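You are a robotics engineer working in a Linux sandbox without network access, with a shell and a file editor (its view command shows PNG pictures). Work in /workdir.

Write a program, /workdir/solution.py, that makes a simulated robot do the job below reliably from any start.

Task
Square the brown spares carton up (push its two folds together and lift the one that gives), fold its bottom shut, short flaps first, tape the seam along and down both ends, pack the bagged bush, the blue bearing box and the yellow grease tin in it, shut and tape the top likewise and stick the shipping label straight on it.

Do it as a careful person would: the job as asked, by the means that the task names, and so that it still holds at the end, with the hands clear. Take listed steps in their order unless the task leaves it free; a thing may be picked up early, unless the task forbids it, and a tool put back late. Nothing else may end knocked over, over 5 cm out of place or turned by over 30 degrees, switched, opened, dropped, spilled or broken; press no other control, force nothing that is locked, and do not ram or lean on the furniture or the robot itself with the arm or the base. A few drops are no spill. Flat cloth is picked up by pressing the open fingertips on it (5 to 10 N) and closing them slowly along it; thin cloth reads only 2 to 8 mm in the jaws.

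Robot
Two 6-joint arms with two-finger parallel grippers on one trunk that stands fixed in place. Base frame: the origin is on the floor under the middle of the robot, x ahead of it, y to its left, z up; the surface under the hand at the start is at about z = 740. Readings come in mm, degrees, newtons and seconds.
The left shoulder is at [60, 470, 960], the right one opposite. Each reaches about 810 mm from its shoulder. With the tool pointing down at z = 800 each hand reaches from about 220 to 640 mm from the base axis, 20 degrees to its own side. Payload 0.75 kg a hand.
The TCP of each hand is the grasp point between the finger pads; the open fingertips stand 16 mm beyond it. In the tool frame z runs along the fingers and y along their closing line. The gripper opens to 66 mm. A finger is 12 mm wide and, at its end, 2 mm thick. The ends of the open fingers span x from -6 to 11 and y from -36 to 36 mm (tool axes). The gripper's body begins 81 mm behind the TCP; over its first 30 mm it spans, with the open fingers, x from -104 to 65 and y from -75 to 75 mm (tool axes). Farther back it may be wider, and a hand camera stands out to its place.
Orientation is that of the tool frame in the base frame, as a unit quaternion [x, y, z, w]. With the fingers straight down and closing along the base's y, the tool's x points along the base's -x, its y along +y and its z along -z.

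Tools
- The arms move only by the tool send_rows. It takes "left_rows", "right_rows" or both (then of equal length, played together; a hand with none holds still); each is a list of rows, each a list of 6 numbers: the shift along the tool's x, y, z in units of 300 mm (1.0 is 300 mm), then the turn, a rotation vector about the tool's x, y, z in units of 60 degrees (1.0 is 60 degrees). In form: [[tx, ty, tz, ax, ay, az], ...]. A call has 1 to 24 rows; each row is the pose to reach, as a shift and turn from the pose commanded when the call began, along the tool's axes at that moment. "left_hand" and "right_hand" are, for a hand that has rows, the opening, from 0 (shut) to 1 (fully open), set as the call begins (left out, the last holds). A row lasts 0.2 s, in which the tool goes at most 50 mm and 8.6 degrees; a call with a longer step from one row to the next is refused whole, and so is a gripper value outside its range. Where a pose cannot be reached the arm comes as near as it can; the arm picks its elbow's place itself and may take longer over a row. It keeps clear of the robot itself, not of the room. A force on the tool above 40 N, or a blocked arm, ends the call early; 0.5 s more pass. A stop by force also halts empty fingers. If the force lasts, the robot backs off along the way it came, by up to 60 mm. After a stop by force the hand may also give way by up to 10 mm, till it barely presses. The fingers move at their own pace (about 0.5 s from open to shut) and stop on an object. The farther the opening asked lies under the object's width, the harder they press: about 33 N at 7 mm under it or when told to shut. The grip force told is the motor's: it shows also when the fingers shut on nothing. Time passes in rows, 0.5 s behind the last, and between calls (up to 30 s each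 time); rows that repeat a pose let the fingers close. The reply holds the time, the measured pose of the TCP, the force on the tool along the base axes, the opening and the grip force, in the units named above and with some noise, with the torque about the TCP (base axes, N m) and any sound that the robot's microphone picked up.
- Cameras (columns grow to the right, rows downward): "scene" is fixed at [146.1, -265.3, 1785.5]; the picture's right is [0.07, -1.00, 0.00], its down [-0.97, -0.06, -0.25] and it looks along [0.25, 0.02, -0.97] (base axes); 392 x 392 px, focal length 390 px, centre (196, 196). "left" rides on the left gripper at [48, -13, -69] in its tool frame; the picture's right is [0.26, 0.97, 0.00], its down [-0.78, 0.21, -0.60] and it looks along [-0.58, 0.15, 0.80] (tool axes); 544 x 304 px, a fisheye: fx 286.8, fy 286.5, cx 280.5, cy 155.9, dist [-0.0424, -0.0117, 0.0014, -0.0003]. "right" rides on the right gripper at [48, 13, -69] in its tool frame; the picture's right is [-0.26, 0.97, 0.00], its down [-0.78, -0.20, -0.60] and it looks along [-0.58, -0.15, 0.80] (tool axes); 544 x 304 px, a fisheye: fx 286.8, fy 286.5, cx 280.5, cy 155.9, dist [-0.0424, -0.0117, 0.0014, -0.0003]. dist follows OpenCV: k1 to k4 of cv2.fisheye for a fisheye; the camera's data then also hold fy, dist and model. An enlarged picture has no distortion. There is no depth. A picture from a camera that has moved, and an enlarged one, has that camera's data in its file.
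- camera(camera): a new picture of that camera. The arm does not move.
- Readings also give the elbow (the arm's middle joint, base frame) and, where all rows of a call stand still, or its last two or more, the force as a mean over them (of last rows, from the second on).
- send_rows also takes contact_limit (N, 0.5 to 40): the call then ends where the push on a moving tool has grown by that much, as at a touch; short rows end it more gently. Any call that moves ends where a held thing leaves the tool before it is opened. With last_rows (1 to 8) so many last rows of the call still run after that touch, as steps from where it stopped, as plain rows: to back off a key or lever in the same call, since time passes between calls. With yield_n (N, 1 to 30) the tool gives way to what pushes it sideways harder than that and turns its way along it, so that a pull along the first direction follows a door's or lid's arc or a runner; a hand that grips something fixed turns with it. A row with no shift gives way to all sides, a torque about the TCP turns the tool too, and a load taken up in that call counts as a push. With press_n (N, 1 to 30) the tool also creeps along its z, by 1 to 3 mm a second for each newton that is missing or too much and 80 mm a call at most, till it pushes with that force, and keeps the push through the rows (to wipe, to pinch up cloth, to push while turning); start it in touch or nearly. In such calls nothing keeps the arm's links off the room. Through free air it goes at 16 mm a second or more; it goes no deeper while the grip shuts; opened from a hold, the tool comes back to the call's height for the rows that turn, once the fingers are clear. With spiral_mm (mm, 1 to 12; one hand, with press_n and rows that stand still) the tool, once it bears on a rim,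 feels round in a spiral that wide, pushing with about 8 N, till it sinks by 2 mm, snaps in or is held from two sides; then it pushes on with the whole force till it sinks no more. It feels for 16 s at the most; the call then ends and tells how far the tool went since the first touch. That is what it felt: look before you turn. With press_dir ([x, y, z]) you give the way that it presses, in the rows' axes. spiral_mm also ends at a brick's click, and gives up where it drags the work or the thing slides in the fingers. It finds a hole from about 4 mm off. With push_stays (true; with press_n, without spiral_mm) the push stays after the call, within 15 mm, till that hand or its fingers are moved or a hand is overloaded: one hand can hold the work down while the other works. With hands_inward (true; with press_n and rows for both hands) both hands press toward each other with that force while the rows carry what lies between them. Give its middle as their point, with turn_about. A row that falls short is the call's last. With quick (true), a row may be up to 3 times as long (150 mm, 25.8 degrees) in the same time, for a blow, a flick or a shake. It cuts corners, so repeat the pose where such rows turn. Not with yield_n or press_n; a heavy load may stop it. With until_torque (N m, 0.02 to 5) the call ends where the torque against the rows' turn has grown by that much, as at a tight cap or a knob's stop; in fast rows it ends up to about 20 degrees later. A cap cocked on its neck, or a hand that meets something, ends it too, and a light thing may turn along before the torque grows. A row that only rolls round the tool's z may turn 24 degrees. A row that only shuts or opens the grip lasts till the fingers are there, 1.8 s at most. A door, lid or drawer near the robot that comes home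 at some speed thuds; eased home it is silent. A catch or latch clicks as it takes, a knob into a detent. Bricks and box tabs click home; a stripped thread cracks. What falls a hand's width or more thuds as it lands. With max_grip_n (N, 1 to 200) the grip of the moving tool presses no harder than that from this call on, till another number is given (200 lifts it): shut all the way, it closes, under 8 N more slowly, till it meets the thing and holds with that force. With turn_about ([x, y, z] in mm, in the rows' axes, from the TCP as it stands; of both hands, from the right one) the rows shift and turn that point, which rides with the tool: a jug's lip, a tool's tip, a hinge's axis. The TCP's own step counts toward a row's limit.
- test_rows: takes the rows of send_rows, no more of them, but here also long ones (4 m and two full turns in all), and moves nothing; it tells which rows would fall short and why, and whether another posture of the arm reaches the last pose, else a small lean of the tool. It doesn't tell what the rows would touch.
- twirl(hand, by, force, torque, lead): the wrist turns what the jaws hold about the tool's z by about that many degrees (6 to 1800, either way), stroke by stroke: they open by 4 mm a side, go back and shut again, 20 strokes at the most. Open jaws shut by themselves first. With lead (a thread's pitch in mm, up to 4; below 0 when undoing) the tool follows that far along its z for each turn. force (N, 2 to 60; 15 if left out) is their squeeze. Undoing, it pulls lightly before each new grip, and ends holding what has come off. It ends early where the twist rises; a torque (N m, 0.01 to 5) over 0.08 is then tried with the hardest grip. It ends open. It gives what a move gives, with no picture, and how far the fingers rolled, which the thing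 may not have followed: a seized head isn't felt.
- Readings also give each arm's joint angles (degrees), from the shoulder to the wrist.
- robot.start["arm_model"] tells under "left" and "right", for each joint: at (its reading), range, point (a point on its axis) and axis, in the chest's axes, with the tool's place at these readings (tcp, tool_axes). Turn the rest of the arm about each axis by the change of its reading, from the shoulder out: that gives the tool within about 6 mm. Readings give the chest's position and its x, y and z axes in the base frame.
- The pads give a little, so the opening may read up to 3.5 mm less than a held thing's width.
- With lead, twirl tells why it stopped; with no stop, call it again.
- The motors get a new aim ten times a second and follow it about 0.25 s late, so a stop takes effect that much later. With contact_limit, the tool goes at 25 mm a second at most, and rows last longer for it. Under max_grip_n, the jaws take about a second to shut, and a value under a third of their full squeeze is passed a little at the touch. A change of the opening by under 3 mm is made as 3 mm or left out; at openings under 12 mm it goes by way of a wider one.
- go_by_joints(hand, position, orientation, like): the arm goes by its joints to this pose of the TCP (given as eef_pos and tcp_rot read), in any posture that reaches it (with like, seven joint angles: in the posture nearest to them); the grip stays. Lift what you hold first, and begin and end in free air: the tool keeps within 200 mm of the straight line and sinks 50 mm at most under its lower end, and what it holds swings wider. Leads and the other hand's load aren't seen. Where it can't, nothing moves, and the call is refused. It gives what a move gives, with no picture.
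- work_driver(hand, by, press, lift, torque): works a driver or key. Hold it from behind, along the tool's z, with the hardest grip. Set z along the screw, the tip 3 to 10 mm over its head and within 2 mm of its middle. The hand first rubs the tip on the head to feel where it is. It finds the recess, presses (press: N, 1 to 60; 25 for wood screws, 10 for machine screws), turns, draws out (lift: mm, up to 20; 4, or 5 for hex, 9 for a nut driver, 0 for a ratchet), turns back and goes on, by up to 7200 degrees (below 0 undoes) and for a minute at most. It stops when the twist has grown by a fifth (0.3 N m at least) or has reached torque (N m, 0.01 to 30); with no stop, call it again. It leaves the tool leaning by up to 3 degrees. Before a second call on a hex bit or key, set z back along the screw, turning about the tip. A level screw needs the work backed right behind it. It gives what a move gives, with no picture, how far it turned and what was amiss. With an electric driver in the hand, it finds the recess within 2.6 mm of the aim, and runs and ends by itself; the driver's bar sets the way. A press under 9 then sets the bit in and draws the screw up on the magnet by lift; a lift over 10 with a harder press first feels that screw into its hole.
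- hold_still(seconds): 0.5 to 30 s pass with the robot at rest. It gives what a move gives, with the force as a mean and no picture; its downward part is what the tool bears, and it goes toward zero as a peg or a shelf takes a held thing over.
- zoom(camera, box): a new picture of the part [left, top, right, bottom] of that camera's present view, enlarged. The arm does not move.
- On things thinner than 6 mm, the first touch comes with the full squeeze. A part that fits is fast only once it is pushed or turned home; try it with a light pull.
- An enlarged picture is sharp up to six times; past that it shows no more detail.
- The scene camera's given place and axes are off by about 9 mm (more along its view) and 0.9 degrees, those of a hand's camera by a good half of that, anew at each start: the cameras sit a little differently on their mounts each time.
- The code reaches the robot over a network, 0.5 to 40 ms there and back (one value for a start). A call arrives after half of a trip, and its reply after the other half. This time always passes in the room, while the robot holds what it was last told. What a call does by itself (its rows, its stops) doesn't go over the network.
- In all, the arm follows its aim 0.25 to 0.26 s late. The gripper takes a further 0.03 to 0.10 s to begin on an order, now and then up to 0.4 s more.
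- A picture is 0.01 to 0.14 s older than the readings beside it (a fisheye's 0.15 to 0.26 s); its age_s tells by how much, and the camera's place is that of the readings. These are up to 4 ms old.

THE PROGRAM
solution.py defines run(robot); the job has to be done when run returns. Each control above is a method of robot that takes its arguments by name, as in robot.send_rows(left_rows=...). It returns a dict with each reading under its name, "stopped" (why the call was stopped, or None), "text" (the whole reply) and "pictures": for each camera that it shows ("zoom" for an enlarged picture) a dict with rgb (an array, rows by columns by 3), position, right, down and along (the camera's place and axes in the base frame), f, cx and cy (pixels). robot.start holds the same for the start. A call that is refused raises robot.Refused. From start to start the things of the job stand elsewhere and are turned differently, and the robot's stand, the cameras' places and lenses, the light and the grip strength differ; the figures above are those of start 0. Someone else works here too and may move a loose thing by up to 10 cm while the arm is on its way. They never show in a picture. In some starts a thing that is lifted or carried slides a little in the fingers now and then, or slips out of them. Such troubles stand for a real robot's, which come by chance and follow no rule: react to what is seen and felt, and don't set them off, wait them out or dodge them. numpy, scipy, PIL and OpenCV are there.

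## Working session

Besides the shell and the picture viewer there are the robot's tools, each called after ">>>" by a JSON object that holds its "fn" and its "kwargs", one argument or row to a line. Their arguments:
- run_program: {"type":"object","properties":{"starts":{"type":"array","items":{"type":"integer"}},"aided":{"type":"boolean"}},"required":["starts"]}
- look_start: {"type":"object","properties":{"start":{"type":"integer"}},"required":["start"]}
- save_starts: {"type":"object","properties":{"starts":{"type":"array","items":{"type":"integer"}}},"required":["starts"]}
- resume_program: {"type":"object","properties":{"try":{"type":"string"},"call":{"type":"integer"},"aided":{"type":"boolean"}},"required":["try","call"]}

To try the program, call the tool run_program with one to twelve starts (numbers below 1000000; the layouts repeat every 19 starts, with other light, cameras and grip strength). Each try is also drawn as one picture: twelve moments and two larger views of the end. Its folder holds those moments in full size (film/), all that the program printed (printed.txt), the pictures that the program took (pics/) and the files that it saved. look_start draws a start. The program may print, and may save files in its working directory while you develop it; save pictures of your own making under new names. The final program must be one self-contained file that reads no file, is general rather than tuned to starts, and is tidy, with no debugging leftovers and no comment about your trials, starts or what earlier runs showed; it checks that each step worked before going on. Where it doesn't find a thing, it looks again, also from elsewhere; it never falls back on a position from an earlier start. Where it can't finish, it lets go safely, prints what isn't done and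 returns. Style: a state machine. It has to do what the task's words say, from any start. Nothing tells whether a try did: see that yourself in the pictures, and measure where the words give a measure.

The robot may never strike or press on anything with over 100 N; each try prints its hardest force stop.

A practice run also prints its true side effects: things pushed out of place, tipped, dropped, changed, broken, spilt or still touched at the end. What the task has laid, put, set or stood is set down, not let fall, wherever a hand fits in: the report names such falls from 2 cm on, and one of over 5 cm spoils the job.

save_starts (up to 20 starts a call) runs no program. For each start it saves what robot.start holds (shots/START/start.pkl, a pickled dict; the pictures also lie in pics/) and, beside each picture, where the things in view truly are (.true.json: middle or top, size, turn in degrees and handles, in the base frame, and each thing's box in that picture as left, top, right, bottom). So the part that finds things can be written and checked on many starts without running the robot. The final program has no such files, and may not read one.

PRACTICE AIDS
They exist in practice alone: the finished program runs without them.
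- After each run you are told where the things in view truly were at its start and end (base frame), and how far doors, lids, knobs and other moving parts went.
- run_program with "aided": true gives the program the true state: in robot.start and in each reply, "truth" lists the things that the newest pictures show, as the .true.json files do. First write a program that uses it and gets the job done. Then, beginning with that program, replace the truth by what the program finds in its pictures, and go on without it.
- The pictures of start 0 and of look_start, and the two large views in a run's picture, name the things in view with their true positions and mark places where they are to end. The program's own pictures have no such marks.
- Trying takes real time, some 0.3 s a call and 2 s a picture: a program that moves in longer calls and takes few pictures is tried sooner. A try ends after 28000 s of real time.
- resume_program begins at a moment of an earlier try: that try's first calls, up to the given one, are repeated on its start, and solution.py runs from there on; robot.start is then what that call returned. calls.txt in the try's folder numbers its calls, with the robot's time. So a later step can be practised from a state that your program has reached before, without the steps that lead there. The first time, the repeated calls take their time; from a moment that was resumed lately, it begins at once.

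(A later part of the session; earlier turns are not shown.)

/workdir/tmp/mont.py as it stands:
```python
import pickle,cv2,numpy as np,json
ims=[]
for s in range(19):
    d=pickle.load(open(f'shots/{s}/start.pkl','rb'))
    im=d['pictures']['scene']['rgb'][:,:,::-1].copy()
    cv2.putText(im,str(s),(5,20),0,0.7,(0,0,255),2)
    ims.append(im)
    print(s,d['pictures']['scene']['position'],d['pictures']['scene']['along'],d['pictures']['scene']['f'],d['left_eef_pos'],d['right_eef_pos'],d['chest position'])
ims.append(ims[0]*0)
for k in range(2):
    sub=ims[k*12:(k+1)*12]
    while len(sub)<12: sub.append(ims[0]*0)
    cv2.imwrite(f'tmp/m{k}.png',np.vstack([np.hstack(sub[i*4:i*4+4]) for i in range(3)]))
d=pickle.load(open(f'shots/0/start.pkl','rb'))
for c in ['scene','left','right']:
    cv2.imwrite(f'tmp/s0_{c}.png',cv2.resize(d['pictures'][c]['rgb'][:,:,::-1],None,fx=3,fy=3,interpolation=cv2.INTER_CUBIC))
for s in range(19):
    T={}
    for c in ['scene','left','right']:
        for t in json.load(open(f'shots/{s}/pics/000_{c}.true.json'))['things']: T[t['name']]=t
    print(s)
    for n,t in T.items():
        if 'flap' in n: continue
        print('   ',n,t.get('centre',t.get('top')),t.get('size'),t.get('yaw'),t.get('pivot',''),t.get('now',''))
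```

```bash
cd /workdir && cat dev/harness.py dev/e13.py dev/e7.py dev/mk.sh dev/rep.sh dev/dry.py
```

```text
# ================= DEV HARNESS
import pickle, base64, traceback, time
np.set_printoptions(precision=1, suppress=True, linewidth=250)
LOG=open('log.txt','w')
def say(*a): print(*a,file=LOG,flush=True)
class Spy:
    def __init__(s,robot,n=0): s.r=robot; s.n=n; s.start=robot.start; s.Refused=robot.Refused; s.truth={t['name']:t for t in robot.start.get('truth') or []}; s.fresh=[]; s.raw=[]; s.t=0
    def __getattr__(s,k):
        f=getattr(s.r,k)
        def call(**kw):
            s.n+=1
            r=f(**kw); s.t=r.get('t',s.t); s.text=r.get('text')
            if r.get('truth'): s.fresh=r['truth']; s.truth.update({t['name']:t for t in r['truth']})
            if r.get('stopped'): say('  STOP #%d'%s.n,r['stopped'][:160])
            for key in r:
                if 'sound' in key and r[key]: say('  SOUND #%d'%s.n,r[key])
            return r
        return call
def pack(o):
    if isinstance(o,(Arm,View)): return ('@',type(o).__name__,pack(o.__dict__))
    if isinstance(o,dict): return {k:pack(v) for k,v in o.items() if k not in('robot','rig')}
    return o
def unpack(o):
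    if isinstance(o,tuple) and len(o)==3 and isinstance(o[0],str) and o[0]=='@':
        x=globals()[o[1]].__new__(globals()[o[1]]); x.__dict__.update(unpack(o[2])); return x
    if isinstance(o,dict): return {k:unpack(v) for k,v in o.items()}
    return o
def save(g,name,state=None):
    pickle.dump((g.robot.n,pack(g.__dict__),pack(state)),open('ck_'+name+'.pkl','wb')); say('CHECKPOINT',name,'call',g.robot.n,'t',g.robot.t)
def begin(robot):
    """returns rig, state (None when starting afresh)"""
    if CK:
        here=V(*robot.start['left_eef_pos'],*robot.start['right_eef_pos'])
        cks=[pickle.loads(base64.b64decode(c)) for c in CK]
        far=lambda c:norm(V(*c[1]['reading']['left_eef_pos'],*c[1]['reading']['right_eef_pos'])-here)
        c=min(cks,key=far)
        if far(c)<5 or robot.start.get('t',0)>1:
            g=Rig.__new__(Rig); g.__dict__.update(unpack(c[1])); g.robot=Spy(robot,c[0]); g.note(robot.start); say('resumed',round(far(c),1)); return g,unpack(c[2])
    return Rig(Spy(robot)),None
def calibrated(g):
    """calibration, from the cache where this start is known"""
    here=V(*g.robot.start['left_eef_pos'],*g.robot.start['right_eef_pos'])
    for sig,S,arms,sm,place in pickle.loads(base64.b64decode(KNOWN)):
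        if norm(sig-here)<1:
            for h in HANDS: g.arm[h].offset,g.arm[h].mount,g.arm[h].base=arms[h]
            g.scene_mount=sm; g.S=S; return place
    g.S=None; place=calibrate(g)
    pickle.dump((here,{h:(a.offset,a.mount,a.base) for h,a in g.arm.items()},g.scene_mount,place),open('cal.pkl','wb'))
    return place
def show(g,tag='',hands=HANDS):
    for h in hands:
        P,A=g.pose(h),g.aim(h)
        say(f'#{g.robot.n} {tag} {h[0]} p',P[:3,3].round().astype(int),'e',P[:3,3]-A[:3,3],rotvec(P@inv(A)),'F',g.force(h).round().astype(int),'w',g.width(h),'q',g.arm[h].read.round().astype(int))
def keep(v,name):
    cv2.imwrite(name+'.png',v.rgb[:,:,::-1]); pickle.dump(pack(v),open(name+'.pkl','wb')); return v
def tr(g,tag=''):
    out=[]
    for t in sorted(g.robot.fresh,key=lambda t:t['name']):
        n=t['name'].replace('brown spares ','').replace('carton ','')
        if 'now' in t: out.append(''.join(w[0] for w in n.split())+f"={t['now']:.0f}")
        elif n in('carton',) or 'tape' in n: out.append(f"{n}@{V(*t['centre']).astype(int)} y{t.get('yaw')} t{t.get('tilt')}")
    say('   TRUTH',tag,' '.join(out))
def run(robot):
    try: main(*begin(robot))
    except Exception: say(traceback.format_exc()); print('EXC')
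def gaze(h,target,direction,dist,y):
    """pose whose camera looks at target along direction"""
    c=LENS[h]; T=facing((0,0,0),direction,y)@inv(facing((0,0,0),c[:3,2],Y))
    T[:3,3]=V(*target)-unit(direction)*dist-T[:3,:3]@c[:3,3]; return T
def zoomat(g,h,point,size):
    v=g.see(h); u=v.project(point); k=min(size/2*v.f[0]/norm(point-v.pose[:3,3]),150)
    u=np.clip(u,k,V(544,304)-k)
    return g.picture(h,g.robot.zoom(camera=h,box=np.r_[u-k,u+k].tolist())['pictures']['zoom'])
def pic(g,name,p=(340,-170,900),size=520):
    keep(g.look(V(*p),size),name); tr(g,name)
def stance(g,guess):
    t={t['name'][20:]:V(*t['centre']) for t in g.robot.fresh}
    if not all(k in t for k in ('left wall','right wall')): say('no truth'); return guess
    m=(t['left wall']+t['right wall'])/2; return shift(m[0],m[1],740)@turn(z=bearing(t['left wall']-t['right wall'])-90)
def gunat(p,lean):
    T=np.eye(4); T[:3,:3]=np.column_stack([-Z,-Y,-X]); return shift(*p)@turn(x=-lean)@T@shift(-104,60)
H=shift(-84,-27,-6)@turn(y=-36)@DOWN
def takegun(g,B):
    g.jump('right',PARK['right']); g.look(V(449,-566,780),380); t=g.robot.truth.get('red tape gun',dict(centre=(399,-566,769),yaw=10)); G=shift(*t['centre'])@turn(z=t['yaw'])@shift(38,10)
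    g.jump('right',G@H@shift(z=-120)); g.move({'right':G@H@shift(z=-40)},grip={'right':50}); g.move({'right':G@H},step=10)
    g.grip({'right':0},6)
    g.move({'right':shift(z=40)@G@H},step=8,push={'right':5*Z}); g.move({'right':shift(z=200)@G@H},step=25);show(g,'lift',['right'])
    return G
B=[block(shift(526,80,777),120,118,75),block(shift(399,-566,769)@turn(z=10),307,125,58),block(shift(261,49,755),50,50,30),block(shift(369,117,760),42,42,40)]
def main(g,st):
    S=shift(340,-175,740)@turn(z=24)
    g.move({'right':shift(0,-20,60)@g.aim('right')},push={'right':V(0,0,0)})
    turn_carton(g,shift(370,-247,828.7)@turn(z=1),S@shift(z=136.8),(-136.8,136.8,-88.7,88.7),90,B); pic(g,'a'); S=stance(g,S); save(g,'stood',dict(S=S))
    fold_short_flaps(g,S,183.6,B); pic(g,'b'); S=stance(g,S); g.jump('left',PARK['left']); save(g,'half',dict(S=S))
    crease_short_flap(g,S,183.6,'left',B); pic(g,'c'); S=stance(g,S)
    crease_short_flap(g,S,183.6,'right',B); pic(g,'d'); S=stance(g,S); save(g,'shorts',dict(S=S))
    fold_long_flaps(g,S,187.6,B); pic(g,'e')
    G=takegun(g,B); pic(g,'f'); S=stance(g,S)
    g.move({'right':S@gunat((0,-190,215),0)@H},step=25,swing=5); pic(g,'g'); keep(g.see('left'),'h'); save(g,'gun',dict(S=S,G=G))
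SIDE={'left':1,'right':-1}
def pic(g,name,p=(360,-170,860),size=620):
    keep(g.look(V(*p),size),name); tr(g,name)
def wallpose(h,W,p,roll,alpha,flip=0):
    """both tips on an end wall at p (x,z in W); roll: turn of the lean's side from up toward +x"""
    s=SIDE[h]; n=V(sin(roll),0,cos(roll)); u=-s*Y*cos(alpha)-n*sin(alpha)
    T=facing(V(p[0],s*(123.7+5*abs(sin(alpha))),p[1]),u,s*V(cos(roll),0,-sin(roll)))
    return W@T@turn(z=flip)@shift(-3,0,-16)
def stand(g,c,yaw,c2):
    W=lambda c,yaw,th: shift(*c)@turn(z=yaw)@turn(y=th)
    W0=W(c,yaw,0); hold={}; near={}
    way=[W(V(*c)+V(0,0,57),yaw,0)]+[W(V(*c)*(1-t)+V(*c2)*t+Z*(57*(1-t)+20*t+25*sin(180*t)),yaw*(1-t),90*t) for t in np.linspace(0,1,7)[1:]]
    for h in HANDS:
        def make(r,a,f):
            H=wallpose(h,np.eye(4),(0,10),r,a,f); o=shift(y=SIDE[h]*30)@H
            return [shift(z=70)@W0@o,W0@o,W0@H]+[w@H for w in way]+[W(c2,0,90)@H]
        o,near[h]=choose(g,h,make,[(r,a,f) for r in (-45,-30,-60) for a in (25,35,45) for f in (0,180)]); hold[h]=wallpose(h,np.eye(4),(0,10),*o)
    out=lambda h,d: shift(y=SIDE[h]*d)@hold[h]
    g.move({'right':shift(0,-20,60)@g.aim('right')},push={'right':V(0,0,0)})
    for h in HANDS: g.jump(h,shift(z=70)@W0@out(h,30),near[h])
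    g.move({h:W0@out(h,30) for h in HANDS},grip={h:60 for h in HANDS}); show(g,'near')
    g.move({h:W0@out(h,-2) for h in HANDS},step=8); show(g,'touch')
    push=lambda Wt:{h:-SIDE[h]*9*Wt[:3,1] for h in HANDS}
    g.move({h:[W0@hold[h]]*4 for h in HANDS},push=push(W0)); show(g,'squeeze'); pic(g,'s0')
    g.move({h:[w@hold[h] for w in way[:4]] for h in HANDS},step=18,swing=5); show(g,'half'); pic(g,'s1')
    g.move({h:[w@hold[h] for w in way[4:]] for h in HANDS},step=18,swing=5); show(g,'turned'); pic(g,'s2')
    W1=W(c2,0,90)
    g.move({h:shift(z=-2)@W1@hold[h] for h in HANDS},step=6); show(g,'down')
    g.stay(HANDS,3,push={h:V(0,0,0) for h in HANDS})
    g.move({h:W1@out(h,30) for h in HANDS},step=10); pic(g,'s3')
    g.move({h:shift(z=90)@W1@out(h,50) for h in HANDS})
FL={}
def shortpose(h,S,top,b,r,lean):
    """tip on the short flap at fold b, radius r; S: frame on the table under the middle"""
    s=SIDE[h]; n=V(0,s*cos(b),sin(b)); p=V(0,s*(121.85-r*sin(b)),top+r*cos(b))+1.85*n
    u=V(0,-s*sin(lean),-cos(lean))
    return S@facing(p+V(0,s*5*max(cos(b),0),0),u,s*X)@turn(z=FL[h])@shift(-3,0,-16)
def shorts(g,S,top):
    for h in HANDS:
        def make(f):
            FL[h]=f; return [shift(z=50)@shortpose(h,S,top,-15,72,15)]+[shortpose(h,S,top,b,65,15) for b in (-15,45,90,140)]
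        o,q=choose(g,h,make,[(0,),(180,)]); g.jump(h,make(*o)[0],q)
    g.move({h:shortpose(h,S,top,-15,72,15) for h in HANDS},grip={h:30 for h in HANDS})
    def go(b0,b1): g.move({h:[shortpose(h,S,top,b,np.interp(b,[0,90,135],[70,62,60]),15) for b in np.linspace(b0,b1,int(abs(b1-b0)/12)+2)[1:]] for h in HANDS},step=12); show(g,b1)
    go(-15,45); pic(g,'f0'); go(45,90); pic(g,'f1'); go(90,30); pic(g,'f2')
    go(30,130); pic(g,'f3'); go(130,30); pic(g,'f4')
    go(30,130); save(g,'deep',dict(S=S,top=top))
    go(130,138); pic(g,'f5'); go(138,146); pic(g,'f6'); go(146,40); pic(g,'f7')
def main(g,st):
    stand(g,(370,-243,828.7),1,(335,-100,876.8))
    S=shift(335,-100,740); save(g,'stood',dict(S=S))
    shorts(g,S,183.6)
#!/bin/bash
# mk.sh exp.py [checkpoint.pkl ...]
cd /workdir; cat dev/p[0-9]_*.py dev/harness.py > solution.py; X=$1; shift
echo "CK=[" >> solution.py; for c in "$@"; do echo "'$(base64 -w0 $c)'," >> solution.py; done; echo "]" >> solution.py
python3 dev/cache.py >> solution.py; cat $X >> solution.py; python3 -m py_compile solution.py
#!/bin/bash
cd /workdir; rm -f tmp/a.png; N=$(ls runs | tail -1 | cut -c1-3); date; for R in runs/${N}_*; do echo == $R; cat $R/log.txt | cut -c1-${CUT:-220}; done; [ -n "$1" ] && python3 dev/mont.py last "$@"
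# dry.py [start] : run solution.py against a kinematic mock
import sys,pickle,base64,os,numpy as np
os.chdir('/workdir/tmp'); ns={'__name__':'x'}; exec(compile(open('/workdir/solution.py').read(),'solution.py','exec'),ns); globals().update({k:v for k,v in ns.items() if k!='__name__'})
S=int(sys.argv[1]); st=pickle.load(open(f'/workdir/shots/{S}/start.pkl','rb'))
import json
TR={}
for c in ('left','right','scene'): TR.update({t['name']:t for t in json.load(open(f'/workdir/shots/{S}/pics/000_{c}.true.json'))['things']})
class Mock:
    class Refused(Exception): pass
    def __init__(s):
        s.start=dict(st,truth=list(TR.values())); s.t=0
        if CK:
            c=pickle.loads(base64.b64decode(CK[int(sys.argv[2]) if len(sys.argv)>2 else 0])); s.start.update(c[1]['reading']); s.q={h:c[1]['arm'][h][2]['sent'].copy() for h in HANDS}
        else: s.q={h:np.delete(V(*st[h+'_joint angles']),2) for h in HANDS}
        s.worst={h:(999,None) for h in HANDS}; s.n=0
    def rep(s,**k):
        r={'t':s.t,'stopped':None,'text':'','pictures':dict(st['pictures'],zoom=st['pictures']['scene'])}; s.n+=1
        for h in HANDS:
            r[h+'_joint angles']=np.insert(s.q[h]+sag(s.q[h]),2,0).tolist(); r[h+'_force']=[0,0,0]; r[h+'_torque']=[0,0,0]; r[h+'_grip_width']=20; r[h+'_eef_pos']=forward(h,s.q[h])[:3,3]
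        return r
    def send_rows(s,**k):
        for h in HANDS:
            if h+'_rows' in k:
                T0=forward(h,s.q[h]); n=len(k[h+'_rows'])
                for r in k[h+'_rows']:
                    q=min(inverse(h,T0@small(V(*r)*np.repeat([300,60],3))),key=lambda q:np.abs(q-s.q[h]).sum())
                    if np.abs(q-s.q[h]).max()>22: print('  BIG STEP',s.n,h,s.q[h].round(),q.round())
                    s.q[h]=q
        s.t+=0.2*n+0.5; return s.rep()
    def go_by_joints(s,hand,like,**k): s.q[hand]=np.delete(V(*like),2); s.t+=2.5; return s.rep()
    def __getattr__(s,k): return lambda **kw:s.rep()
m=Mock(); ns['run'](m); ns['LOG'].close(); L=open('log.txt').read().splitlines()
print('\n'.join(l[:170] for l in L if 'TRUTH' not in l and (len(sys.argv)>3 or not l.startswith(('#','  '))or 'File' in l))); print('t',round(m.t),'calls',m.n)
```

```bash
cd /workdir && cat dev/p3_see.py dev/p4_cal.py; cat dev/e6.py; cat runs/032_start13/log.txt | cut -c1-200; ls runs/032_start13/film
```

```text
# ---------------------------------------------------------------- pictures

LENS = {hand: facing(V(47.8, 12.8 * s, -69.4), V(-0.578, -0.153 * s, 0.802), V(-0.775, -0.206 * s, -0.597))
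        for hand, s in SIGN.items()}


def remount(on_tool, mount):
    return shift(*(on_tool[:3, 3] + mount[:3])) @ turn(*mount[3:]) @ shift(*-on_tool[:3, 3]) @ on_tool


def opened(mask, size=3):
    return cv2.morphologyEx(mask.astype(np.uint8), cv2.MORPH_OPEN, np.ones((size, size), np.uint8)) > 0


def grown(mask, size):
    return cv2.dilate(mask.astype(np.uint8), np.ones((size, size), np.uint8)) > 0


def crossings(score, where, most):
    """Some of the sub-pixel places at which the score changes its sign."""
    found = []
    for axis in (0, 1):
        after = np.roll(score, -1, axis)
        hit = where & (score * after < 0)
        hit[-1, :] = hit[:, -1] = False
        y, x = np.nonzero(hit)
        t = score[hit] / (score[hit] - after[hit])
        found.append(np.c_[x + t * axis, y + t * (1 - axis)] + 0.5)
    return np.random.default_rng(0).permutation(np.vstack(found))[:most]


class View:
    """A picture with its camera."""

    def __init__(self, data):
        self.rgb = data['rgb']
        self.pose = shift(*data['position'])
        self.pose[:3, :3] = Rotation.from_matrix(np.column_stack([data[k] for k in ('right', 'down', 'along')])).as_matrix()
        self.f = V(data['f'], data.get('fy', data['f']))
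        self.centre = V(data['cx'], data['cy'])
        self.dist = data.get('dist')

    def bend(self, angle):
        return 1 + sum(k * angle ** (2 * i + 2) for i, k in enumerate(self.dist))

    def project(self, points):
        p = apply(inv(self.pose), points)
        if self.dist is None:
            return self.centre + self.f * p[..., :2] / p[..., 2:]
        r = norm(p[..., :2], axis=-1, keepdims=True) + 1e-9
        angle = np.arctan2(r, p[..., 2:])
        return self.centre + self.f * p[..., :2] / r * angle * self.bend(angle)

    def rays(self, pixels):
        """Unit directions of pixels in the camera's own axes."""
        xy = (np.asarray(pixels, float) - self.centre) / self.f
        r = norm(xy, axis=-1, keepdims=True) + 1e-9
        angle = np.arctan(r)
        if self.dist is not None:
            for _ in range(9):
                angle = r / self.bend(np.minimum(angle, 1.4))
        return np.concatenate([xy / r * np.sin(angle), np.cos(angle)], -1)

    def on_level(self, pixels, z):
        d = self.rays(pixels) @ self.pose[:3, :3].T
        return self.pose[:3, 3] + d * (z - self.pose[2, 3]) / d[..., 2:]

    def colours(self):
        """Smoothed picture, its log ratios of red and of blue to green, and its green."""
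        image = cv2.GaussianBlur(self.rgb.astype(np.float32), (0, 0), 0.7) + 2
        return image, np.log(image[..., 0] / image[..., 1]), np.log(image[..., 2] / image[..., 1]), image[..., 1]

    def card_and_mat(self):
        _, red, blue, level = self.colours()
        card = (red > 0.08) & (red < 0.45) & (blue < -0.22) & (blue > -0.68) & (level > 50)
        mat = (red < -0.17) & (blue < -0.05) & (blue > -0.5) & (level > 35)
        return opened(card), opened(mat)

    def card_outline(self, most=400):
        """Rays to the places where card meets the green mat."""
        card, mat = self.card_and_mat()
        image = self.colours()[0]
        return self.rays(crossings(image[..., 0] - 0.97 * image[..., 1], grown(card, 7) & grown(mat, 7), most))


def outside(rays, quads):
    """Angle by which each ray from the origin misses the union of the quads; below 0 inside."""
    normals = np.cross(quads, np.roll(quads, -1, 1))
    normals /= norm(normals, axis=2, keepdims=True) + 1e-12
    middle = quads.mean(1)
    middle /= norm(middle, axis=1, keepdims=True)
    normals *= -np.sign(np.einsum('qed,qd->qe', normals, middle))[..., None]
    by_edges = (rays @ normals.reshape(-1, 3).T).reshape(len(rays), len(quads), 4).max(2)
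    spread = np.arccos(np.einsum('qed,qd->qe', quads / norm(quads, axis=2, keepdims=True), middle).min(1).clip(-1, 1))
    return np.maximum(by_edges, np.arccos((rays @ middle.T).clip(-1, 1)) - spread).min(1)


def slopes(function, x, step=1e-3):
    value = function(x)
    return value, np.column_stack([(function(x + d) - value) / step for d in step * np.eye(len(x))])


def robust_fit(misses, spread, widest=16.0):
    """Parameters of about this spread that make most misses (px) vanish; their covariance; the share that fits."""
    x, spread = np.zeros(len(spread)), np.asarray(spread, float)
    for scale in np.geomspace(widest, 0.5, 6):
        for _ in range(6):
            e, J = slopes(lambda v: misses(v * spread), x)
            weight = 60 / max(len(e), 1) / (scale ** 2 + e ** 2)
            H = J.T @ (J * weight[:, None]) + np.eye(len(x))
            change = np.linalg.solve(H, J.T @ (weight * e) + x)
            x = x - change
            if np.abs(J @ change).max(initial=0) < 0.15 * scale:
                break
    return x * spread, inv(H) * np.outer(spread, spread), np.sum(np.abs(e) < 1.2) / max(len(e), 1)


# ---------------------------------------------------------------- the carton's shape

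LENGTH, WIDTH, CARD, FLAP = 240.0, 170.0, 3.7, 86.0
HALF_HEIGHT = (46.8, 50.8)  # of the short and of the long walls


def panels(angle=90.0, top=(0, 0, 0, 0), bottom=(0, 0, 0, 0)):
    """Both faces of all walls and flaps: x runs along the seam, z to the top; sides left, back, right, front."""
    across = WIDTH * V(-cos(angle), sin(angle), 0)
    corners = [X * LENGTH / 2 * i + across / 2 * j for i, j in ((1, -1), (1, 1), (-1, 1), (-1, -1))]
    quads = []
    for side in range(4):
        a, b = corners[side], corners[(side + 1) % 4]
        along = unit(b - a)
        out, up = V(along[1], -along[0], 0), Z * HALF_HEIGHT[side % 2]
        for face in (0, CARD):
            quads.append(np.array([a - up, b - up, b + up, a + up]) + out * face)
            for end, fold in ((1, top[side]), (-1, bottom[side])):
                hinge = end * up + out * CARD / 2 + (out * cos(fold) + end * Z * sin(fold)) * (face - CARD / 2)
                p, q, reach = a + 3 * along + hinge, b - 3 * along + hinge, FLAP * (end * Z * cos(fold) - out * sin(fold))
                quads.append([p, q, q + reach, p + reach])
    return np.array(quads)


def lying(x, y, yaw, angle):
    """Pose of the carton that lies on its front wall, whose middle is at x, y; yaw is the way to its top."""
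    return shift(x, y, TABLE + CARD) @ turn(z=yaw) @ facing((0, 0, 0), X, Z) @ shift(*V(-cos(angle), sin(angle), 0) * WIDTH / 2)


# ---------------------------------------------------------------- calibration on the flat carton

FLAT = 2.0  # the flat carton's corner angle
FINGER = V([8, 33, 16], [-2, 33, 16], [-13, 33, -24], [18, 50, -24])  # outline of an open finger's end


def flat_carton(view):
    """Where the flat carton lies in a picture from above: x, y and yaw as in lying()."""
    card = view.card_and_mat()[0]
    labels, count = ndimage.label(grown(card, 3))
    if not count:
        return None
    rows, columns = np.nonzero(card & (labels == np.bincount(labels[card]).argmax()))
    points = view.on_level(np.c_[columns, rows] + 0.5, TABLE + 9)[:, :2]
    middle, size, yaw = cv2.minAreaRect(points.astype(np.float32))
    yaw = wrap(yaw + 90 * (size[0] > size[1]), 180)
    if abs(max(size) - LENGTH - WIDTH) > 35 or abs(min(size) - 2 * (FLAP + HALF_HEIGHT[1])) > 30:
        return None
    guess = V(middle[0] - sin(yaw) * WIDTH / 2, middle[1] + cos(yaw) * WIDTH / 2, yaw)
    rays, shape = view.card_outline(), panels(FLAT)
    change, _, share = robust_fit(lambda v: outside(rays, apply(inv(view.pose) @ lying(*guess + v, FLAT), shape))
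                                  * view.f[0], (10, 10, 3))
    return guess + change


def camera_by_carton(view, carton):
    """The camera's pose that explains the flat carton's outline, and its covariance; None if none does."""
    rays, quads = view.card_outline(), apply(carton, panels(FLAT))
    change, cover, share = robust_fit(lambda v: outside(rays, apply(inv(view.pose @ small(v)), quads)) * view.f[0],
                                      (25, 25, 25, 4, 4, 4), 30)
    return (view.pose @ small(change), cover) if share > 0.65 and len(rays) > 150 else None


def fingertip_rays(views):
    """Rays to the middle of each open fingertip, from pictures that show them against changing things."""
    view = views[0]
    level = cv2.GaussianBlur(np.percentile([v.rgb.max(2) for v in views], 75, axis=0).astype(np.float32), (0, 0), 0.6)
    low, high = cv2.erode(level, np.ones((5, 5))), cv2.dilate(level, np.ones((5, 5)))
    rays = view.rays(crossings(level - (low + high) / 2, (high > 1.7 * low) & (high > low + 30), 9000))
    found = []
    for side in (1, -1):
        quad = apply(inv(view.on_tool), FINGER * V(1, side, 1))
        change = np.zeros(3)
        for cone, widest in ((11, 12), (6, 2)):
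            near = rays[rays @ unit(quad[:2].mean(0) + change) > cos(cone)]
            step, _, share = robust_fit(lambda v: outside(near, quad[None] + change + v) * view.f[0], (4, 4, 2), widest)
            change = change + step
        if share > 0.6:
            found.append((FINGER[:2].mean(0) * V(1, side, 1), unit(quad[:2].mean(0) + change)))
    return found


def adjust(rig, place, scene, sights, tips):
    """Fit the arms' errors, the cameras' mounts and the carton's place to all that was seen; returns that place."""
    arm_spread = [1.5, 1, 1, 4, 3, 3, 3, 3, 3, 0.35, 0.35, 0.35, 4, 4, 3]
    spread = V(*arm_spread, *arm_spread, 12, 12, 15, 1, 1, 1, 30, 30, 3)
    whiten = {}
    for hand in HANDS:
        for i, (view, _, cover) in enumerate(sights[hand]):
            play = slopes(lambda d: local(view.pose, forward(hand, view.joints + d) @ view.on_tool), np.zeros(6))[1]
            whiten[hand, i] = inv(np.linalg.cholesky(cover + 0.04 * play @ play.T + np.diag([1, 1, 1, .01, .01, .01])))
    seat = View(rig.scene_given).pose

    def misses(v):
        x = v * spread
        moved = lying(*place + x[36:], FLAT) @ inv(lying(*place, FLAT))
        out = [v, np.linalg.solve(np.linalg.cholesky(scene[2]),
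                                  local(moved @ scene[1], seat @ small(x[30:36]) @ inv(seat) @ scene[0]))]
        for hand, errors in zip(HANDS, x[:30].reshape(2, -1)):
            offset, mount, base = np.split(errors, [6, 12])
            for i, (view, seen, _) in enumerate(sights[hand]):
                lens = remount(view.on_tool, mount)
                expected = shift(*base) @ forward(hand, view.joints + offset) @ lens
                out.append(whiten[hand, i] @ local(moved @ seen, expected))
            out += [(unit(apply(inv(remount(LENS[hand], mount)), point)) - ray) / 0.005 for point, ray in tips[hand]]
        return np.concatenate(out)

    fit = least_squares(misses, np.zeros(len(spread)), loss='soft_l1', f_scale=2, ftol=1e-3)
    x = fit.x * spread
    for hand, errors in zip(HANDS, x[:30].reshape(2, -1)):
        rig.arm[hand].offset, rig.arm[hand].mount, rig.arm[hand].base = np.split(errors, [6, 12])
    rig.scene_mount = x[30:36]
    return place + x[36:], fit.cost


def viewpoints(arm, target, count=7):
    """Poses in widely different postures from which the hand's camera sees the target."""
    chance, found = np.random.default_rng(0), []
    for _ in range(2000):
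        lean, side, roll, distance = chance.uniform([0, 0, -130, 280], [65, 360, 130, 520])
        T = turn(lean * cos(side), lean * sin(side)) @ turn(z=roll) @ DOWN
        sight = T[:3, :3] @ unit(LENS[arm.hand][:3, 2] + V(0.25, 0, 0.1))
        T[:3, 3] = target - sight * distance - apply(T, LENS[arm.hand][:3, 3])
        q = arm.solve(T, room=8)
        if q is not None and sight[2] < -0.5 and q[4] > 15 and T[2, 3] > 910 and 250 < T[0, 3] < 500:
            wrist = links(arm.hand, q)[2][:3, 3]
            if wrist[2] > 1030 and wrist[0] > 200:
                found.append((q, T, distance))
    found = [c[:2] for c in sorted(found, key=lambda c: c[2])[:35]]
    chosen = found[:1]
    while 0 < len(chosen) < min(count, len(found)):
        chosen.append(max(found, key=lambda c: min(norm((c[0] - q) * V(2, 2, 2, 1, 1, 0.5)) for q, _ in chosen)))
    return [T for _, T in sorted(chosen, key=lambda c: c[0][5])]


PARK = {'left': shift(280, 470, 1050) @ DOWN, 'right': shift(170, -720, 1050) @ DOWN}


def calibrate(rig):
    """Learn how the arms and cameras truly sit; returns the flat carton's place."""
    for arm in rig.arm.values():
        arm.offset, arm.mount, arm.base = np.zeros(6), np.zeros(6), np.zeros(3)
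    rig.scene_mount = np.zeros(6)
    for hand in HANDS:
        rig.jump(hand, PARK[hand])
    place = flat_carton(rig.see('scene'))
    if place is None:
        raise Trouble('the flat carton is not in view')
    middle = lying(*place, FLAT)[:3, 3]
    view = rig.look(middle, 600)
    place = flat_carton(view)
    scene = place is not None and camera_by_carton(view, lying(*place, FLAT))
    if not scene:
        raise Trouble('the carton does not look flat')
    sights, tips = {}, {}
    for hand in HANDS:
        views = []
        for T in viewpoints(rig.arm[hand], middle):
            rig.jump(hand, T)
            rig.stay([hand], 1)
            views.append(rig.see(hand))
        rig.jump(hand, PARK[hand])
        fits = [camera_by_carton(v, lying(*place, FLAT)) for v in views]
        sights[hand] = [(v, *fit) for v, fit in zip(views, fits) if fit]
        if len(sights[hand]) < 5:
            raise Trouble(f'the {hand} camera did not make out the carton')
        tips[hand] = fingertip_rays(views)
    again = outside(rig.look(middle, 600).card_outline(), apply(inv(scene[0]) @ lying(*place, FLAT), panels(FLAT)))
    if np.mean(np.abs(again) < 0.002) < 0.6:
        raise Trouble('the carton was moved')
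    place, cost = adjust(rig, place, (view.pose, *scene), sights, tips)
    say('CAL', place, 'cost', round(cost), [(len(sights[h]), len(tips[h])) for h in HANDS], *[np.r_[a.offset, a.base, a.mount[:3]] for a in rig.arm.values()])  # DEV
    return place

def phi(g,F,name=None):
    v=g.look(F[:3,3]+V(0,-40,60),560); t={t['name']:t for t in g.robot.fresh}
    if name: keep(v,name)
    l=t.get('brown spares carton left wall'); b=t.get('brown spares carton back wall'); c=t.get('brown spares carton')
    return (l and l['now'], b and (round(180-b['now'],1),b['centre']))
def square(g,F):
    def L(y,z,a): return F@shift(0,y,z)@turn(x=-a)@turn(z=-90)@DOWN@shift(x=2)@TIP
    def R(y,z,a): return F@shift(0,y,z)@turn(x=a)@turn(z=90)@DOWN@shift(x=5,z=11)@shift(z=-11)@shift(z=11)@TIP@shift(z=0)
    CON=V(-5.4,0,5)   # contact on the right finger
    def R(y,z,a): return F@shift(0,y,z)@turn(x=a)@turn(z=90)@DOWN@shift(*-CON)
    def corner(h): return apply(inv(F)@g.pose(h),V(-2,0,16) if h=='left' else CON)
    def st(tag,*a): say('  ',tag,corner('left'),corner('right'),g.force('left').round(),g.force('right').round(),*a)
    g.jump('left',L(140,150,20)); g.jump('right',R(-310,150,0))
    g.move({'left':L(130,30,22),'right':R(-302,40,0)},grip={'left':36,'right':36})
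    yA=120; aL=24; zr=14
    g.move({'left':L(yA+5,10*sin(aL)+10,aL),'right':R(yA-422,20,0)})
    g.move({'left':L(yA+5,10*sin(aL)-2,aL),'right':R(yA-422,zr,0)},step=4); zl=corner('left')[2]; st('down')
    g.move({'left':L(yA+5,zl-1,aL),'right':R(yA-397,zr,0)},step=4,push={'left':V(0,0,-6)}); st('contact')
    yA=corner('left')[1]; yC=corner('right')[1]
    g.move({'left':[L(yA,zl-1,aL)]*4,'right':R(yC,zr,0)},push={'left':V(0,-8,-6),'right':V(0,8,0)})
    g.move({'left':L(yA,zl-1,aL),'right':R(yC,zr+14,0)},step=6); st('lifted')
    g.stay(HANDS,6,push={'left':V(0,-20,-7),'right':V(0,20,-1)}); st('20N')
    g.move({'left':L(yA,zl-1,aL),'right':R(yC+3,zr+60,0)},step=6); st('up')
    for Fq in (24,27,30):
        if corner('left')[1]-corner('right')[1]<yA-yC-13: break
        g.stay(HANDS,2,push={'left':V(0,-Fq,-6),'right':V(0,Fq,-Fq*0.15)}); st(Fq)
    else: return
    def arc(p,d=0): return R(yC-d+170*(1-cos(p)),170*sin(p)+7.4,np.interp(p,[40,80,110,150],[0,-25,-25,-45]))
    g.move({'left':[L(yA,zl-1,aL)]*2,'right':arc(25)},push={'left':V(0,-5,-6),'right':V(0,5,-1)}); st('25',phi(g,F,'a25'))
    g.move({'left':L(yA,zl+2,aL),'right':[arc(p) for p in np.linspace(25,45,4)[1:]]},step=15,push={'left':V(0,-2,0),'right':V(0,2,0)}); st(45,phi(g,F,'a45'))
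    d=170 if g.S==15 else 110
    g.move({'left':L(yA-d,zl+4,35),'right':arc(45,d)},step=12); st('shifted',phi(g,F,'a46'))
    g.move({'left':L(yA-d,zl+4,35),'right':[arc(p,d) for p in np.linspace(45,80,6)[1:]]},step=15,push={'left':V(0,-3,0),'right':V(0,3,0)}); st(80,phi(g,F,'a80'))
    g.stay(HANDS,push={'right':V(0,3,-7)})
    g.move({'left':[L(yA-d+60,60,35),L(yA+100,250,10)]},push={'left':V(0,0,0)},step=20); st('alone',phi(g,F,'a81'))
    save(g,'alone',dict(F=F,yC=yC,d=d))
    over(g,F,yC,d,PM if g.S==15 else 135)
def over(g,F,yC,d,p1):
    CON=V(-5.4,0,5)
    def R(y,z,a): return F@shift(0,y,z)@turn(x=a)@turn(z=90)@DOWN@shift(*-CON)
    def arc(p,d=0): return R(yC-d+170*(1-cos(p)),170*sin(p)+7.4,np.interp(p,[40,80,110,135,170],[0,-25,-25,-30,-20]))
    def st(tag,*a): say('  ',tag,apply(inv(F)@g.pose('right'),CON),g.force('right').round(),*a)
    g.move({'right':[arc(p,d) for p in np.linspace(80,100,4)]},step=15,push={'right':V(0,3,-7)})
    g.move({'right':[arc(p,d) for p in np.linspace(100,p1,7)[1:]]},step=15,push={'right':V(0,1,-3)}); st(p1,phi(g,F))
    if g.S==13:
        g.move({'right':arc(135,d)},step=5); g.stay(['right'],6,push={'right':V(0,14,-24)}); st('pressed',phi(g,F)); g.stay(['right'],3,push={'right':V(0,1,-3)})
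    for a,b in ((p1,100),(100,75),(75,45)):
        g.move({'right':[arc(p,d) for p in np.linspace(a,b,5)[1:]]},step=12,push={'right':V(0,1,0)}); st(b,phi(g,F))
    save(g,'sq',dict(F=F))
PM=130
def main(g,st):
    import os; say(os.getcwd())
    if st: return over(g,st['F'],st['yC'],st['d'],PM)
    x,y,yaw=calibrated(g); F=shift(x,y,TABLE)@turn(z=yaw)
    square(g,F)
resumed 0.5
CHOSE left [-30.  25.  25.   1.] 39 [ 56.  35.  94. -50. -27.   7.]
CHOSE right [-60.  45.  45.  -1.] 51 [-25.   6. 152.  95.  64. -44.]
#41 squeeze l p [ 366 -109  842] e [ 3.2 -1.1  5. ] [-0.2 -0.4  0.2] F [-2 10  0] w 59.9 q [ 58  47  87 -40 -30  -3]
#41 squeeze r p [ 363 -389  830] e [-1.5 -1.4 -3.8] [ 0.4  1.1 -0.7] F [ 2 -9 -3] w 59.9 q [-19  27 152 110  68 -65]
#42 turned l p [302 -43 909] e [10.7  1.3  7.7] [-0.5 -0.6  1. ] F [1 2 1] w 60.2 q [ 55  31 110 -46 -50  88]
#42 turned r p [ 395 -290  903] e [-6.4 12.1 -1.7] [0.6 0.4 1.1] F [-2 -1  0] w 59.9 q [10 33 89 36 97 80]
   TRUTH a carton@[ 331 -144  742] y-76.0 t0 bbf=0 btf=0 bw=106 fbf=1 ftf=0 lbf=1 ltf=0 lw=74 rbf=0 rtf=1 rw=74
CHECKPOINT stood call 46 t 65.2
CHOSE left [40.  1.] 21 [ 61.  12.  85.  13.  43. -22.]
CHOSE right [15. -1.] 19 [18. -3. 96. 14. 86. 93.]
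#52 shorts l p [ 322 -101  940] e [ 0.8  5.  -5. ] [ 1.1  0.1 -0.2] F [0 1 1] w 30.0 q [ 63  34  72  13  35 -21]
#52 shorts r p [ 350 -228  939] e [-2.6 -1.5 -4.7] [-0.7  0.8 -0.1] F [0 0 1] w 30.0 q [ 32   5 108  15  62 102]
   TRUTH b carton@[ 331 -144  742] y-76.0 t0 bbf=0 btf=0 bw=106 fbf=1 lbf=1 ltf=0 lw=74 rbf=0 rtf=1 rw=74
CHECKPOINT half call 55 t 78.3
CHOSE right [1.] 23 [60. 28. 57. -1. 94. 46.]
#58 down r p [318 -78 925] e [ 1.3 -3.6  0. ] [-0.4  0.   0.1] F [0 0 7] w 66.1 q [57 25 81 -1 74 43]
#59 pinch r p [325 -78 911] e [ 10.5 -10.9  -2.3] [-1.  -0.2 -0.4] F [ 0 -7  8] w 49.0 q [56 27 80 -2 72 43]
#60 pinch r p [320 -66 912] e [ 7.  -5.6  0.2] [-0.2 -0.3 -0.5] F [-2 -4  2] w 30.2 q [58 28 79 -1 72 44]
#61 pinch r p [313 -54 913] e [ 2.5 -1.8  0.9] [-0.2  0.   0. ] F [-2 -4  2] w 0.0 q [59 29 76 -1 74 45]
   TRUTH c carton@[333 -87 742] y-71.0 t0 bbf=0 btf=0 bw=119 fbf=0 lbf=2 ltf=0 lw=61 rbf=0 rtf=1 rw=61
Traceback (most recent call last):
  File "solution.py", line 958, in run
    try: main(*begin(robot))
         ~~~~^^^^^^^^^^^^^^^
  File "solution.py", line 993, in main
    crease_short_flap(g,S,183.6,'left',B); pic(g,'c'); S=stance(g,S)
                                                         ~~~~~~^^^^^
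  File "solution.py", line 975, in stance
    t={t['name'][20:]:V(*t['centre']) for t in g.robot.fresh}
                         ~^^^^^^^^^^
KeyError: 'centre'

00_45s.png
01_51s.png
02_51s.png
03_61s.png
04_66s.png
05_72s.png
06_72s.png
07_78s.png
08_85s.png
09_91s.png
10_91s.png
11_91s.png
```

```bash
cd /workdir && cat runs/022_start13/log.txt | cut -c1-200 | head -30; cat dev/mont.py; cat dev/lib.py; cat dev/e10.py
```

```text
CHOSE left (-60, 25, 0) 42 [ 59.  35. 102. -15. -37. -53.]
CHOSE right (-30, 25, 180) 31 [-25.  15. 132.  67.  78.   1.]
#38 near l p [360 -75 849] e [ 1.1 -1.1  5.7] [-0.  -0.2  0.2] F [0 2 1] w 59.9 q [ 59  44 100 -12 -44 -56]
#38 near r p [ 370 -415  848] e [-0.9 -0.6  5.7] [-0.5 -2.4  1. ] F [-7  1 23] w 59.9 q [-25  27 131  69  74 -13]
#39 touch l p [ 361 -107  850] e [ 2.1 -0.9  6.5] [-0.5 -0.4  0.2] F [-1  4  1] w 59.9 q [ 61  48  92 -10 -40 -56]
#39 touch r p [ 376 -391  847] e [ 5.9 -8.8  4.8] [-0.9 -3.  -0.3] F [ 2 -4  8] w 59.9 q [-21  27 133  75  71 -14]
#40 squeeze l p [ 358 -109  850] e [-1.6 -5.3  6.4] [-0.4 -0.9 -0.3] F [ 0  5 -1] w 60.2 q [ 62  48  92 -10 -41 -57]
#40 squeeze r p [ 375 -389  847] e [ 4.9 -4.8  4.9] [-0.8 -2.9 -0.3] F [ 4 -9  7] w 60.2 q [-20  26 134  75  71 -14]
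   TRUTH s0 carton@[ 368 -249  742] y-89.0 t0 bbf=0 btf=0 bw=90 ftf=0 lbf=0 ltf=0 lw=90 rbf=0 rtf=-0 rw=90 red tape gun@[ 409 -544  769] y9.0 t1
#42 half l p [353 -35 936] e [-2.5 -2.5  3.3] [-0. -0.  0.] F [ 2  5 -2] w 60.2 q [ 51  26 102 -72 -33  38]
#42 half r p [ 362 -315  925] e [-0.  -1.9 -2.4] [0.1 0.1 0.1] F [-2 -8 -1] w 60.2 q [ -5  15 125  64  78  57]
   TRUTH s1 carton@[ 283 -175  857] y-89.0 t46 bbf=0 btf=0 bw=90 ftf=0 lbf=0 ltf=0 lw=90 rbf=0 rtf=-0 rw=90
#44 turned l p [347  37 906] e [-2.6 -2.   1.5] [ 0.1 -0.5 -0.3] F [0 8 1] w 60.2 q [ 38  30 105 -90 -60  82]
#44 turned r p [ 349 -244  896] e [ 0.3 -2.  -2.8] [-0.1 -0.2 -0.2] F [-1 -7  1] w 59.9 q [  7  30 117  70  86  94]
   TRUTH s2 carton@[ 245 -103  904] y-89.0 t90 bbf=0 btf=0 bw=91 fbf=0 lbf=0 ltf=0 lw=89 rbf=0 rtf=-0 rw=89
#46 down l p [349  38 884] e [-0.6 -1.   0.5] [0.  0.2 0.1] F [0 8 1] w 60.2 q [ 38  33 105 -88 -60  79]
#46 down r p [ 349 -243  876] e [ 0.6 -1.4 -1.2] [-0.1  0.5 -0.1] F [-1 -8  0] w 59.9 q [  7  34 116  70  86  92]
   TRUTH s3 carton@[ 246 -102  876] y-89.0 t90 bbf=0 btf=0 bw=91 lbf=-0 ltf=0 lw=89 rbf=0 rtf=-0 rw=89
CHECKPOINT stood call 50 t 66.9
CHOSE left (0,) 21 [ 54.  21.  63.   8.  82. -36.]
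CHOSE right (0,) 17 [ 32.  -7.  99.  12.  79. -59.]
#54 45 l p [345 -11 993] e [9.6 7.6 5. ] [ 0.2 -0.3  0.6] F [-2  7  1] w 30.0 q [ 57  33  55   7  77 -33]
#54 45 r p [ 340 -188  988] e [ 5.  -6.7  0. ] [-0.6 -0.2 -0.5] F [-2 -5  2] w 30.0 q [ 40   3 102  11  65 -53]
   TRUTH f0 carton@[ 247 -101  876] y-89.0 t90 bbf=0 btf=0 bw=91 fbf=0 lbf=37 ltf=0 lw=89 rbf=41 rtf=-0 rw=89
#56 90 l p [362 -22 953] e [27.2 16.7 11. ] [-0.5 -0.8  2.1] F [ 0 18  7] w 30.2 q [ 56  38  55   7  71 -33]
#56 90 r p [ 354 -180  946] e [ 19.3 -18.6   4.1] [-0.  -0.6 -3.7] F [  0 -18   8] w 30.2 q [ 40   7 105  12  57 -52]
   TRUTH f1 carton@[ 256 -102  876] y-89.0 t90 bbf=0 btf=6 bw=91 fbf=0 lbf=76 ltf=0 lw=89 rbf=85 rtf=-0 rw=89
#58 30 l p [335  -5 999] e [-0.4 -0.  -0.4] [ 0.2 -0.1 -0.2] F [ 3 -5  0] w 30.0 q [ 58  31  58   8  76 -34]
#58 30 r p [ 337 -195 1001] e [1.9 0.3 2.3] [ 0.3 -0.7  0.2] F [2 2 1] w 30.0 q [ 39   0 102  12  67 -54]
   TRUTH f2 carton@[ 240 -103  876] y-87.0 t90 bbf=0 btf=1 bw=93 fbf=0 lbf=37 ltf=0 lw=87 rbf=42 rtf=-0 rw=87
import sys,cv2,numpy as np,glob,os
# usage: mont.py run cols width names...
key=sorted(os.listdir('/workdir/runs'))[-1][:3] if sys.argv[1]=='last' else sys.argv[1]
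runs=sorted(glob.glob('/workdir/runs/'+key)) or sorted(glob.glob('/workdir/runs/'+key+'*'))
cols=int(sys.argv[2]); W=int(sys.argv[3])
fs=[]
for run in runs:
    for n in sys.argv[4:]: fs+=sorted(glob.glob(run+'/'+n+'.png'),key=lambda f:[int(t) if t.isdigit() else t for t in __import__('re').split(r'(\d+)',f)])
ims=[]
for f in fs:
    im=cv2.imread(f); im=cv2.resize(im,(W,int(im.shape[0]*W/im.shape[1])),interpolation=cv2.INTER_CUBIC if W>im.shape[1] else cv2.INTER_AREA)
    cv2.putText(im,(f.split('start')[-1].split('/')[0]+':' if len(runs)>1 else '')+os.path.basename(f)[:-4],(4,16),0,0.55,(255,0,255),2); ims.append(im)
rows=[]
for i in range(0,len(ims),cols):
    r=ims[i:i+cols]; H=max(x.shape[0] for x in r)
    r=[np.vstack([x,np.zeros((H-x.shape[0],W,3),np.uint8)]) for x in r]
    while len(r)<cols: r.append(np.zeros((H,W,3),np.uint8))
    rows.append(np.hstack(r))
cv2.imwrite('/workdir/tmp/a.png',np.vstack(rows)); print(run,len(fs))
import glob,pickle,json,time,os,sys
for f in sorted(glob.glob('/workdir/dev/p[0-9]_*.py')): exec(compile(open(f).read(),f,'exec'))
np.set_printoptions(precision=1, suppress=True, linewidth=200)
say=print
h_=open('/workdir/dev/harness.py').read(); exec(h_[h_.index('def pack'):h_.index('def save')])
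def load(f): return unpack(pickle.load(open(f,'rb')))
def truth(s):
    T={}
    for c in ('left','right','scene'): T.update({t['name']:t for t in json.load(open(f'/workdir/shots/{s}/pics/000_{c}.true.json'))['things']})
    return T
def trueplace(T):
    for n,off in (('left wall',V(0,35)),('back wall',V(0,-170))):
        t=T.get('brown spares carton '+n)
        if t:
            yaw=bearing(-V(*t['axis'])); return V(*(V(*t['centre'][:2])-turn(z=yaw)[:2,:2]@off),yaw)
def ortho(v,z,x0,x1,y0,y1,k=3,T=np.eye(4)):
    xs=np.arange(x0,x1,1/k); ys=np.arange(y1,y0,-1/k)
    P=np.stack([*np.meshgrid(xs,ys),np.full((len(ys),len(xs)),z)],-1)
    u=v.project(apply(T,P)).astype(np.float32)-0.5
    im=cv2.remap(v.rgb[:,:,::-1],u[...,0],u[...,1],cv2.INTER_CUBIC).copy()
    for x in range(int(np.ceil(x0/20))*20,x1,20):
        cv2.line(im,(int((x-x0)*k),0),(int((x-x0)*k),8),(255,255,255)); cv2.putText(im,str(x),(int((x-x0)*k)-10,20),0,0.33,(255,255,255))
        for y in range(int(np.ceil(y0/20))*20,y1,20):
            cv2.circle(im,(int((x-x0)*k),int((y1-y)*k)),1,(255,255,255),-1)
    for y in range(int(np.ceil(y0/20))*20,y1,20): cv2.putText(im,str(y),(0,int((y1-y)*k)+4),0,0.33,(255,255,255))
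    return im
SIDE={'left':1,'right':-1}
def pic(g,name,p=(340,-140,900),size=520):
    keep(g.look(V(*p),size),name); tr(g,name)
def holdpose(S,top,x,y,z,lean=30,f=1): return S@facing(V(x,y,top+3.7+z),V(0,-sin(lean),-cos(lean)),f*X)@shift(-3,0,-16)
def guntruth(g):
    t=g.robot.truth['red tape gun']; return shift(*t['centre'])@turn(z=t['yaw'])@shift(38,10)
def gunat(p,lean):
    T=np.eye(4); T[:3,:3]=np.column_stack([-Z,-Y,-X]); return shift(*p)@turn(x=-lean)@T@shift(-104,60)
H=shift(-86,-27,-6)@turn(y=-35)@DOWN
def takegun(g):
    g.jump('right',PARK['right'])
    G=shift(409.5,-545,769)@turn(z=9.5)@shift(38,10)
    g.jump('right',G@H@shift(z=-120)); g.move({'right':G@H@shift(z=-40)},grip={'right':50}); g.move({'right':G@H},step=10); show(g,'at',['right'])
    g.grip({'right':0},6); show(g,'shut',['right']); tr(g)
    g.move({'right':shift(z=40)@G@H},step=8); g.move({'right':shift(z=200)@G@H},step=20);show(g,'lift',['right'])
    return G

W=V(0,0,5)
def main(g,st):
    S=shift(330.5,-106,740)@turn(z=-5); top=191.3
    def at(y,z,lean=0,x=0): return S@gunat((x,y,z),lean)@H
    def go(ps,F=(0,0),step=8,tag=''):
        stop=g.move({'right':[at(*p) for p in ps]},step=step,swing=5,push={'right':W+S[:3,:3]@V(0,*F)})
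        say('#',g.robot.n,tag,ps[-1],'roller',apply(inv(S)@g.pose('right')@inv(H),V(104,-60,0)),'F',g.force('right').round(),'T',g.reading['right_torque'],'w',g.width('right'),'L',apply(inv(S),g.pose('left')[:3,3]).round(),g.force('left').round())
    def both(n): keep(g.see('left'),n+'l'); pic(g,n+'s',(340,-140,930),420)
    if 'G' not in st:
        G=takegun(g)
        go([(-190,215)],step=25); both('a'); save(g,'gun',dict(S=S,G=G)); say([t for t in g.robot.fresh if 'gun' in t['name']])
    go([(-160,140)],step=15); go([(-137,140)],step=5); go([(-135.7,140)]*3,(5,0)); both('b')
    go([(-135.7,188)],(5,0)); both('c')
    go([(-123.7-12*cos(a),top+12*sin(a)) for a in (0,30,60,90)],(0,-6)); both('d')
    go([(-70,top+12)],(0,-8)); both('e')
    go([(0,top+12)],(0,-8)); both('f'); save(g,'mid',dict(S=S,G=0))
```

```bash
cd /workdir && python3 dev/mont.py 032_start13 3 520 'film/0[0-5]*'; cat runs/032_start13/calls.txt | tail -32 | cut -c1-200; cat runs/032_start13/printed.txt | tail
```

```text
/workdir/runs/032_start13 6
32 42.4 s zoom
33 44.6 s send_rows
34 44.6 s zoom
35 45.6 s send_rows
36 48.8 s go_by_joints
37 51.5 s go_by_joints
38 52.8 s go_by_joints
39 53.8 s send_rows
40 55.1 s send_rows
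41 56.5 s send_rows
42 61.0 s send_rows
43 62.5 s send_rows
44 63.4 s send_rows
45 65.2 s send_rows
46 65.2 s zoom
47 66.4 s go_by_joints
48 68.9 s go_by_joints
49 70.3 s go_by_joints
50 71.2 s send_rows
51 72.4 s send_rows
52 74.5 s send_rows
53 76.4 s send_rows
54 76.4 s zoom
55 78.3 s go_by_joints
56 79.8 s go_by_joints
57 81.8 s send_rows
58 84.6 s send_rows
59 85.7 s send_rows
60 87.2 s send_rows
61 88.6 s send_rows
62 90.8 s send_rows
63 90.8 s zoom
EXC
```

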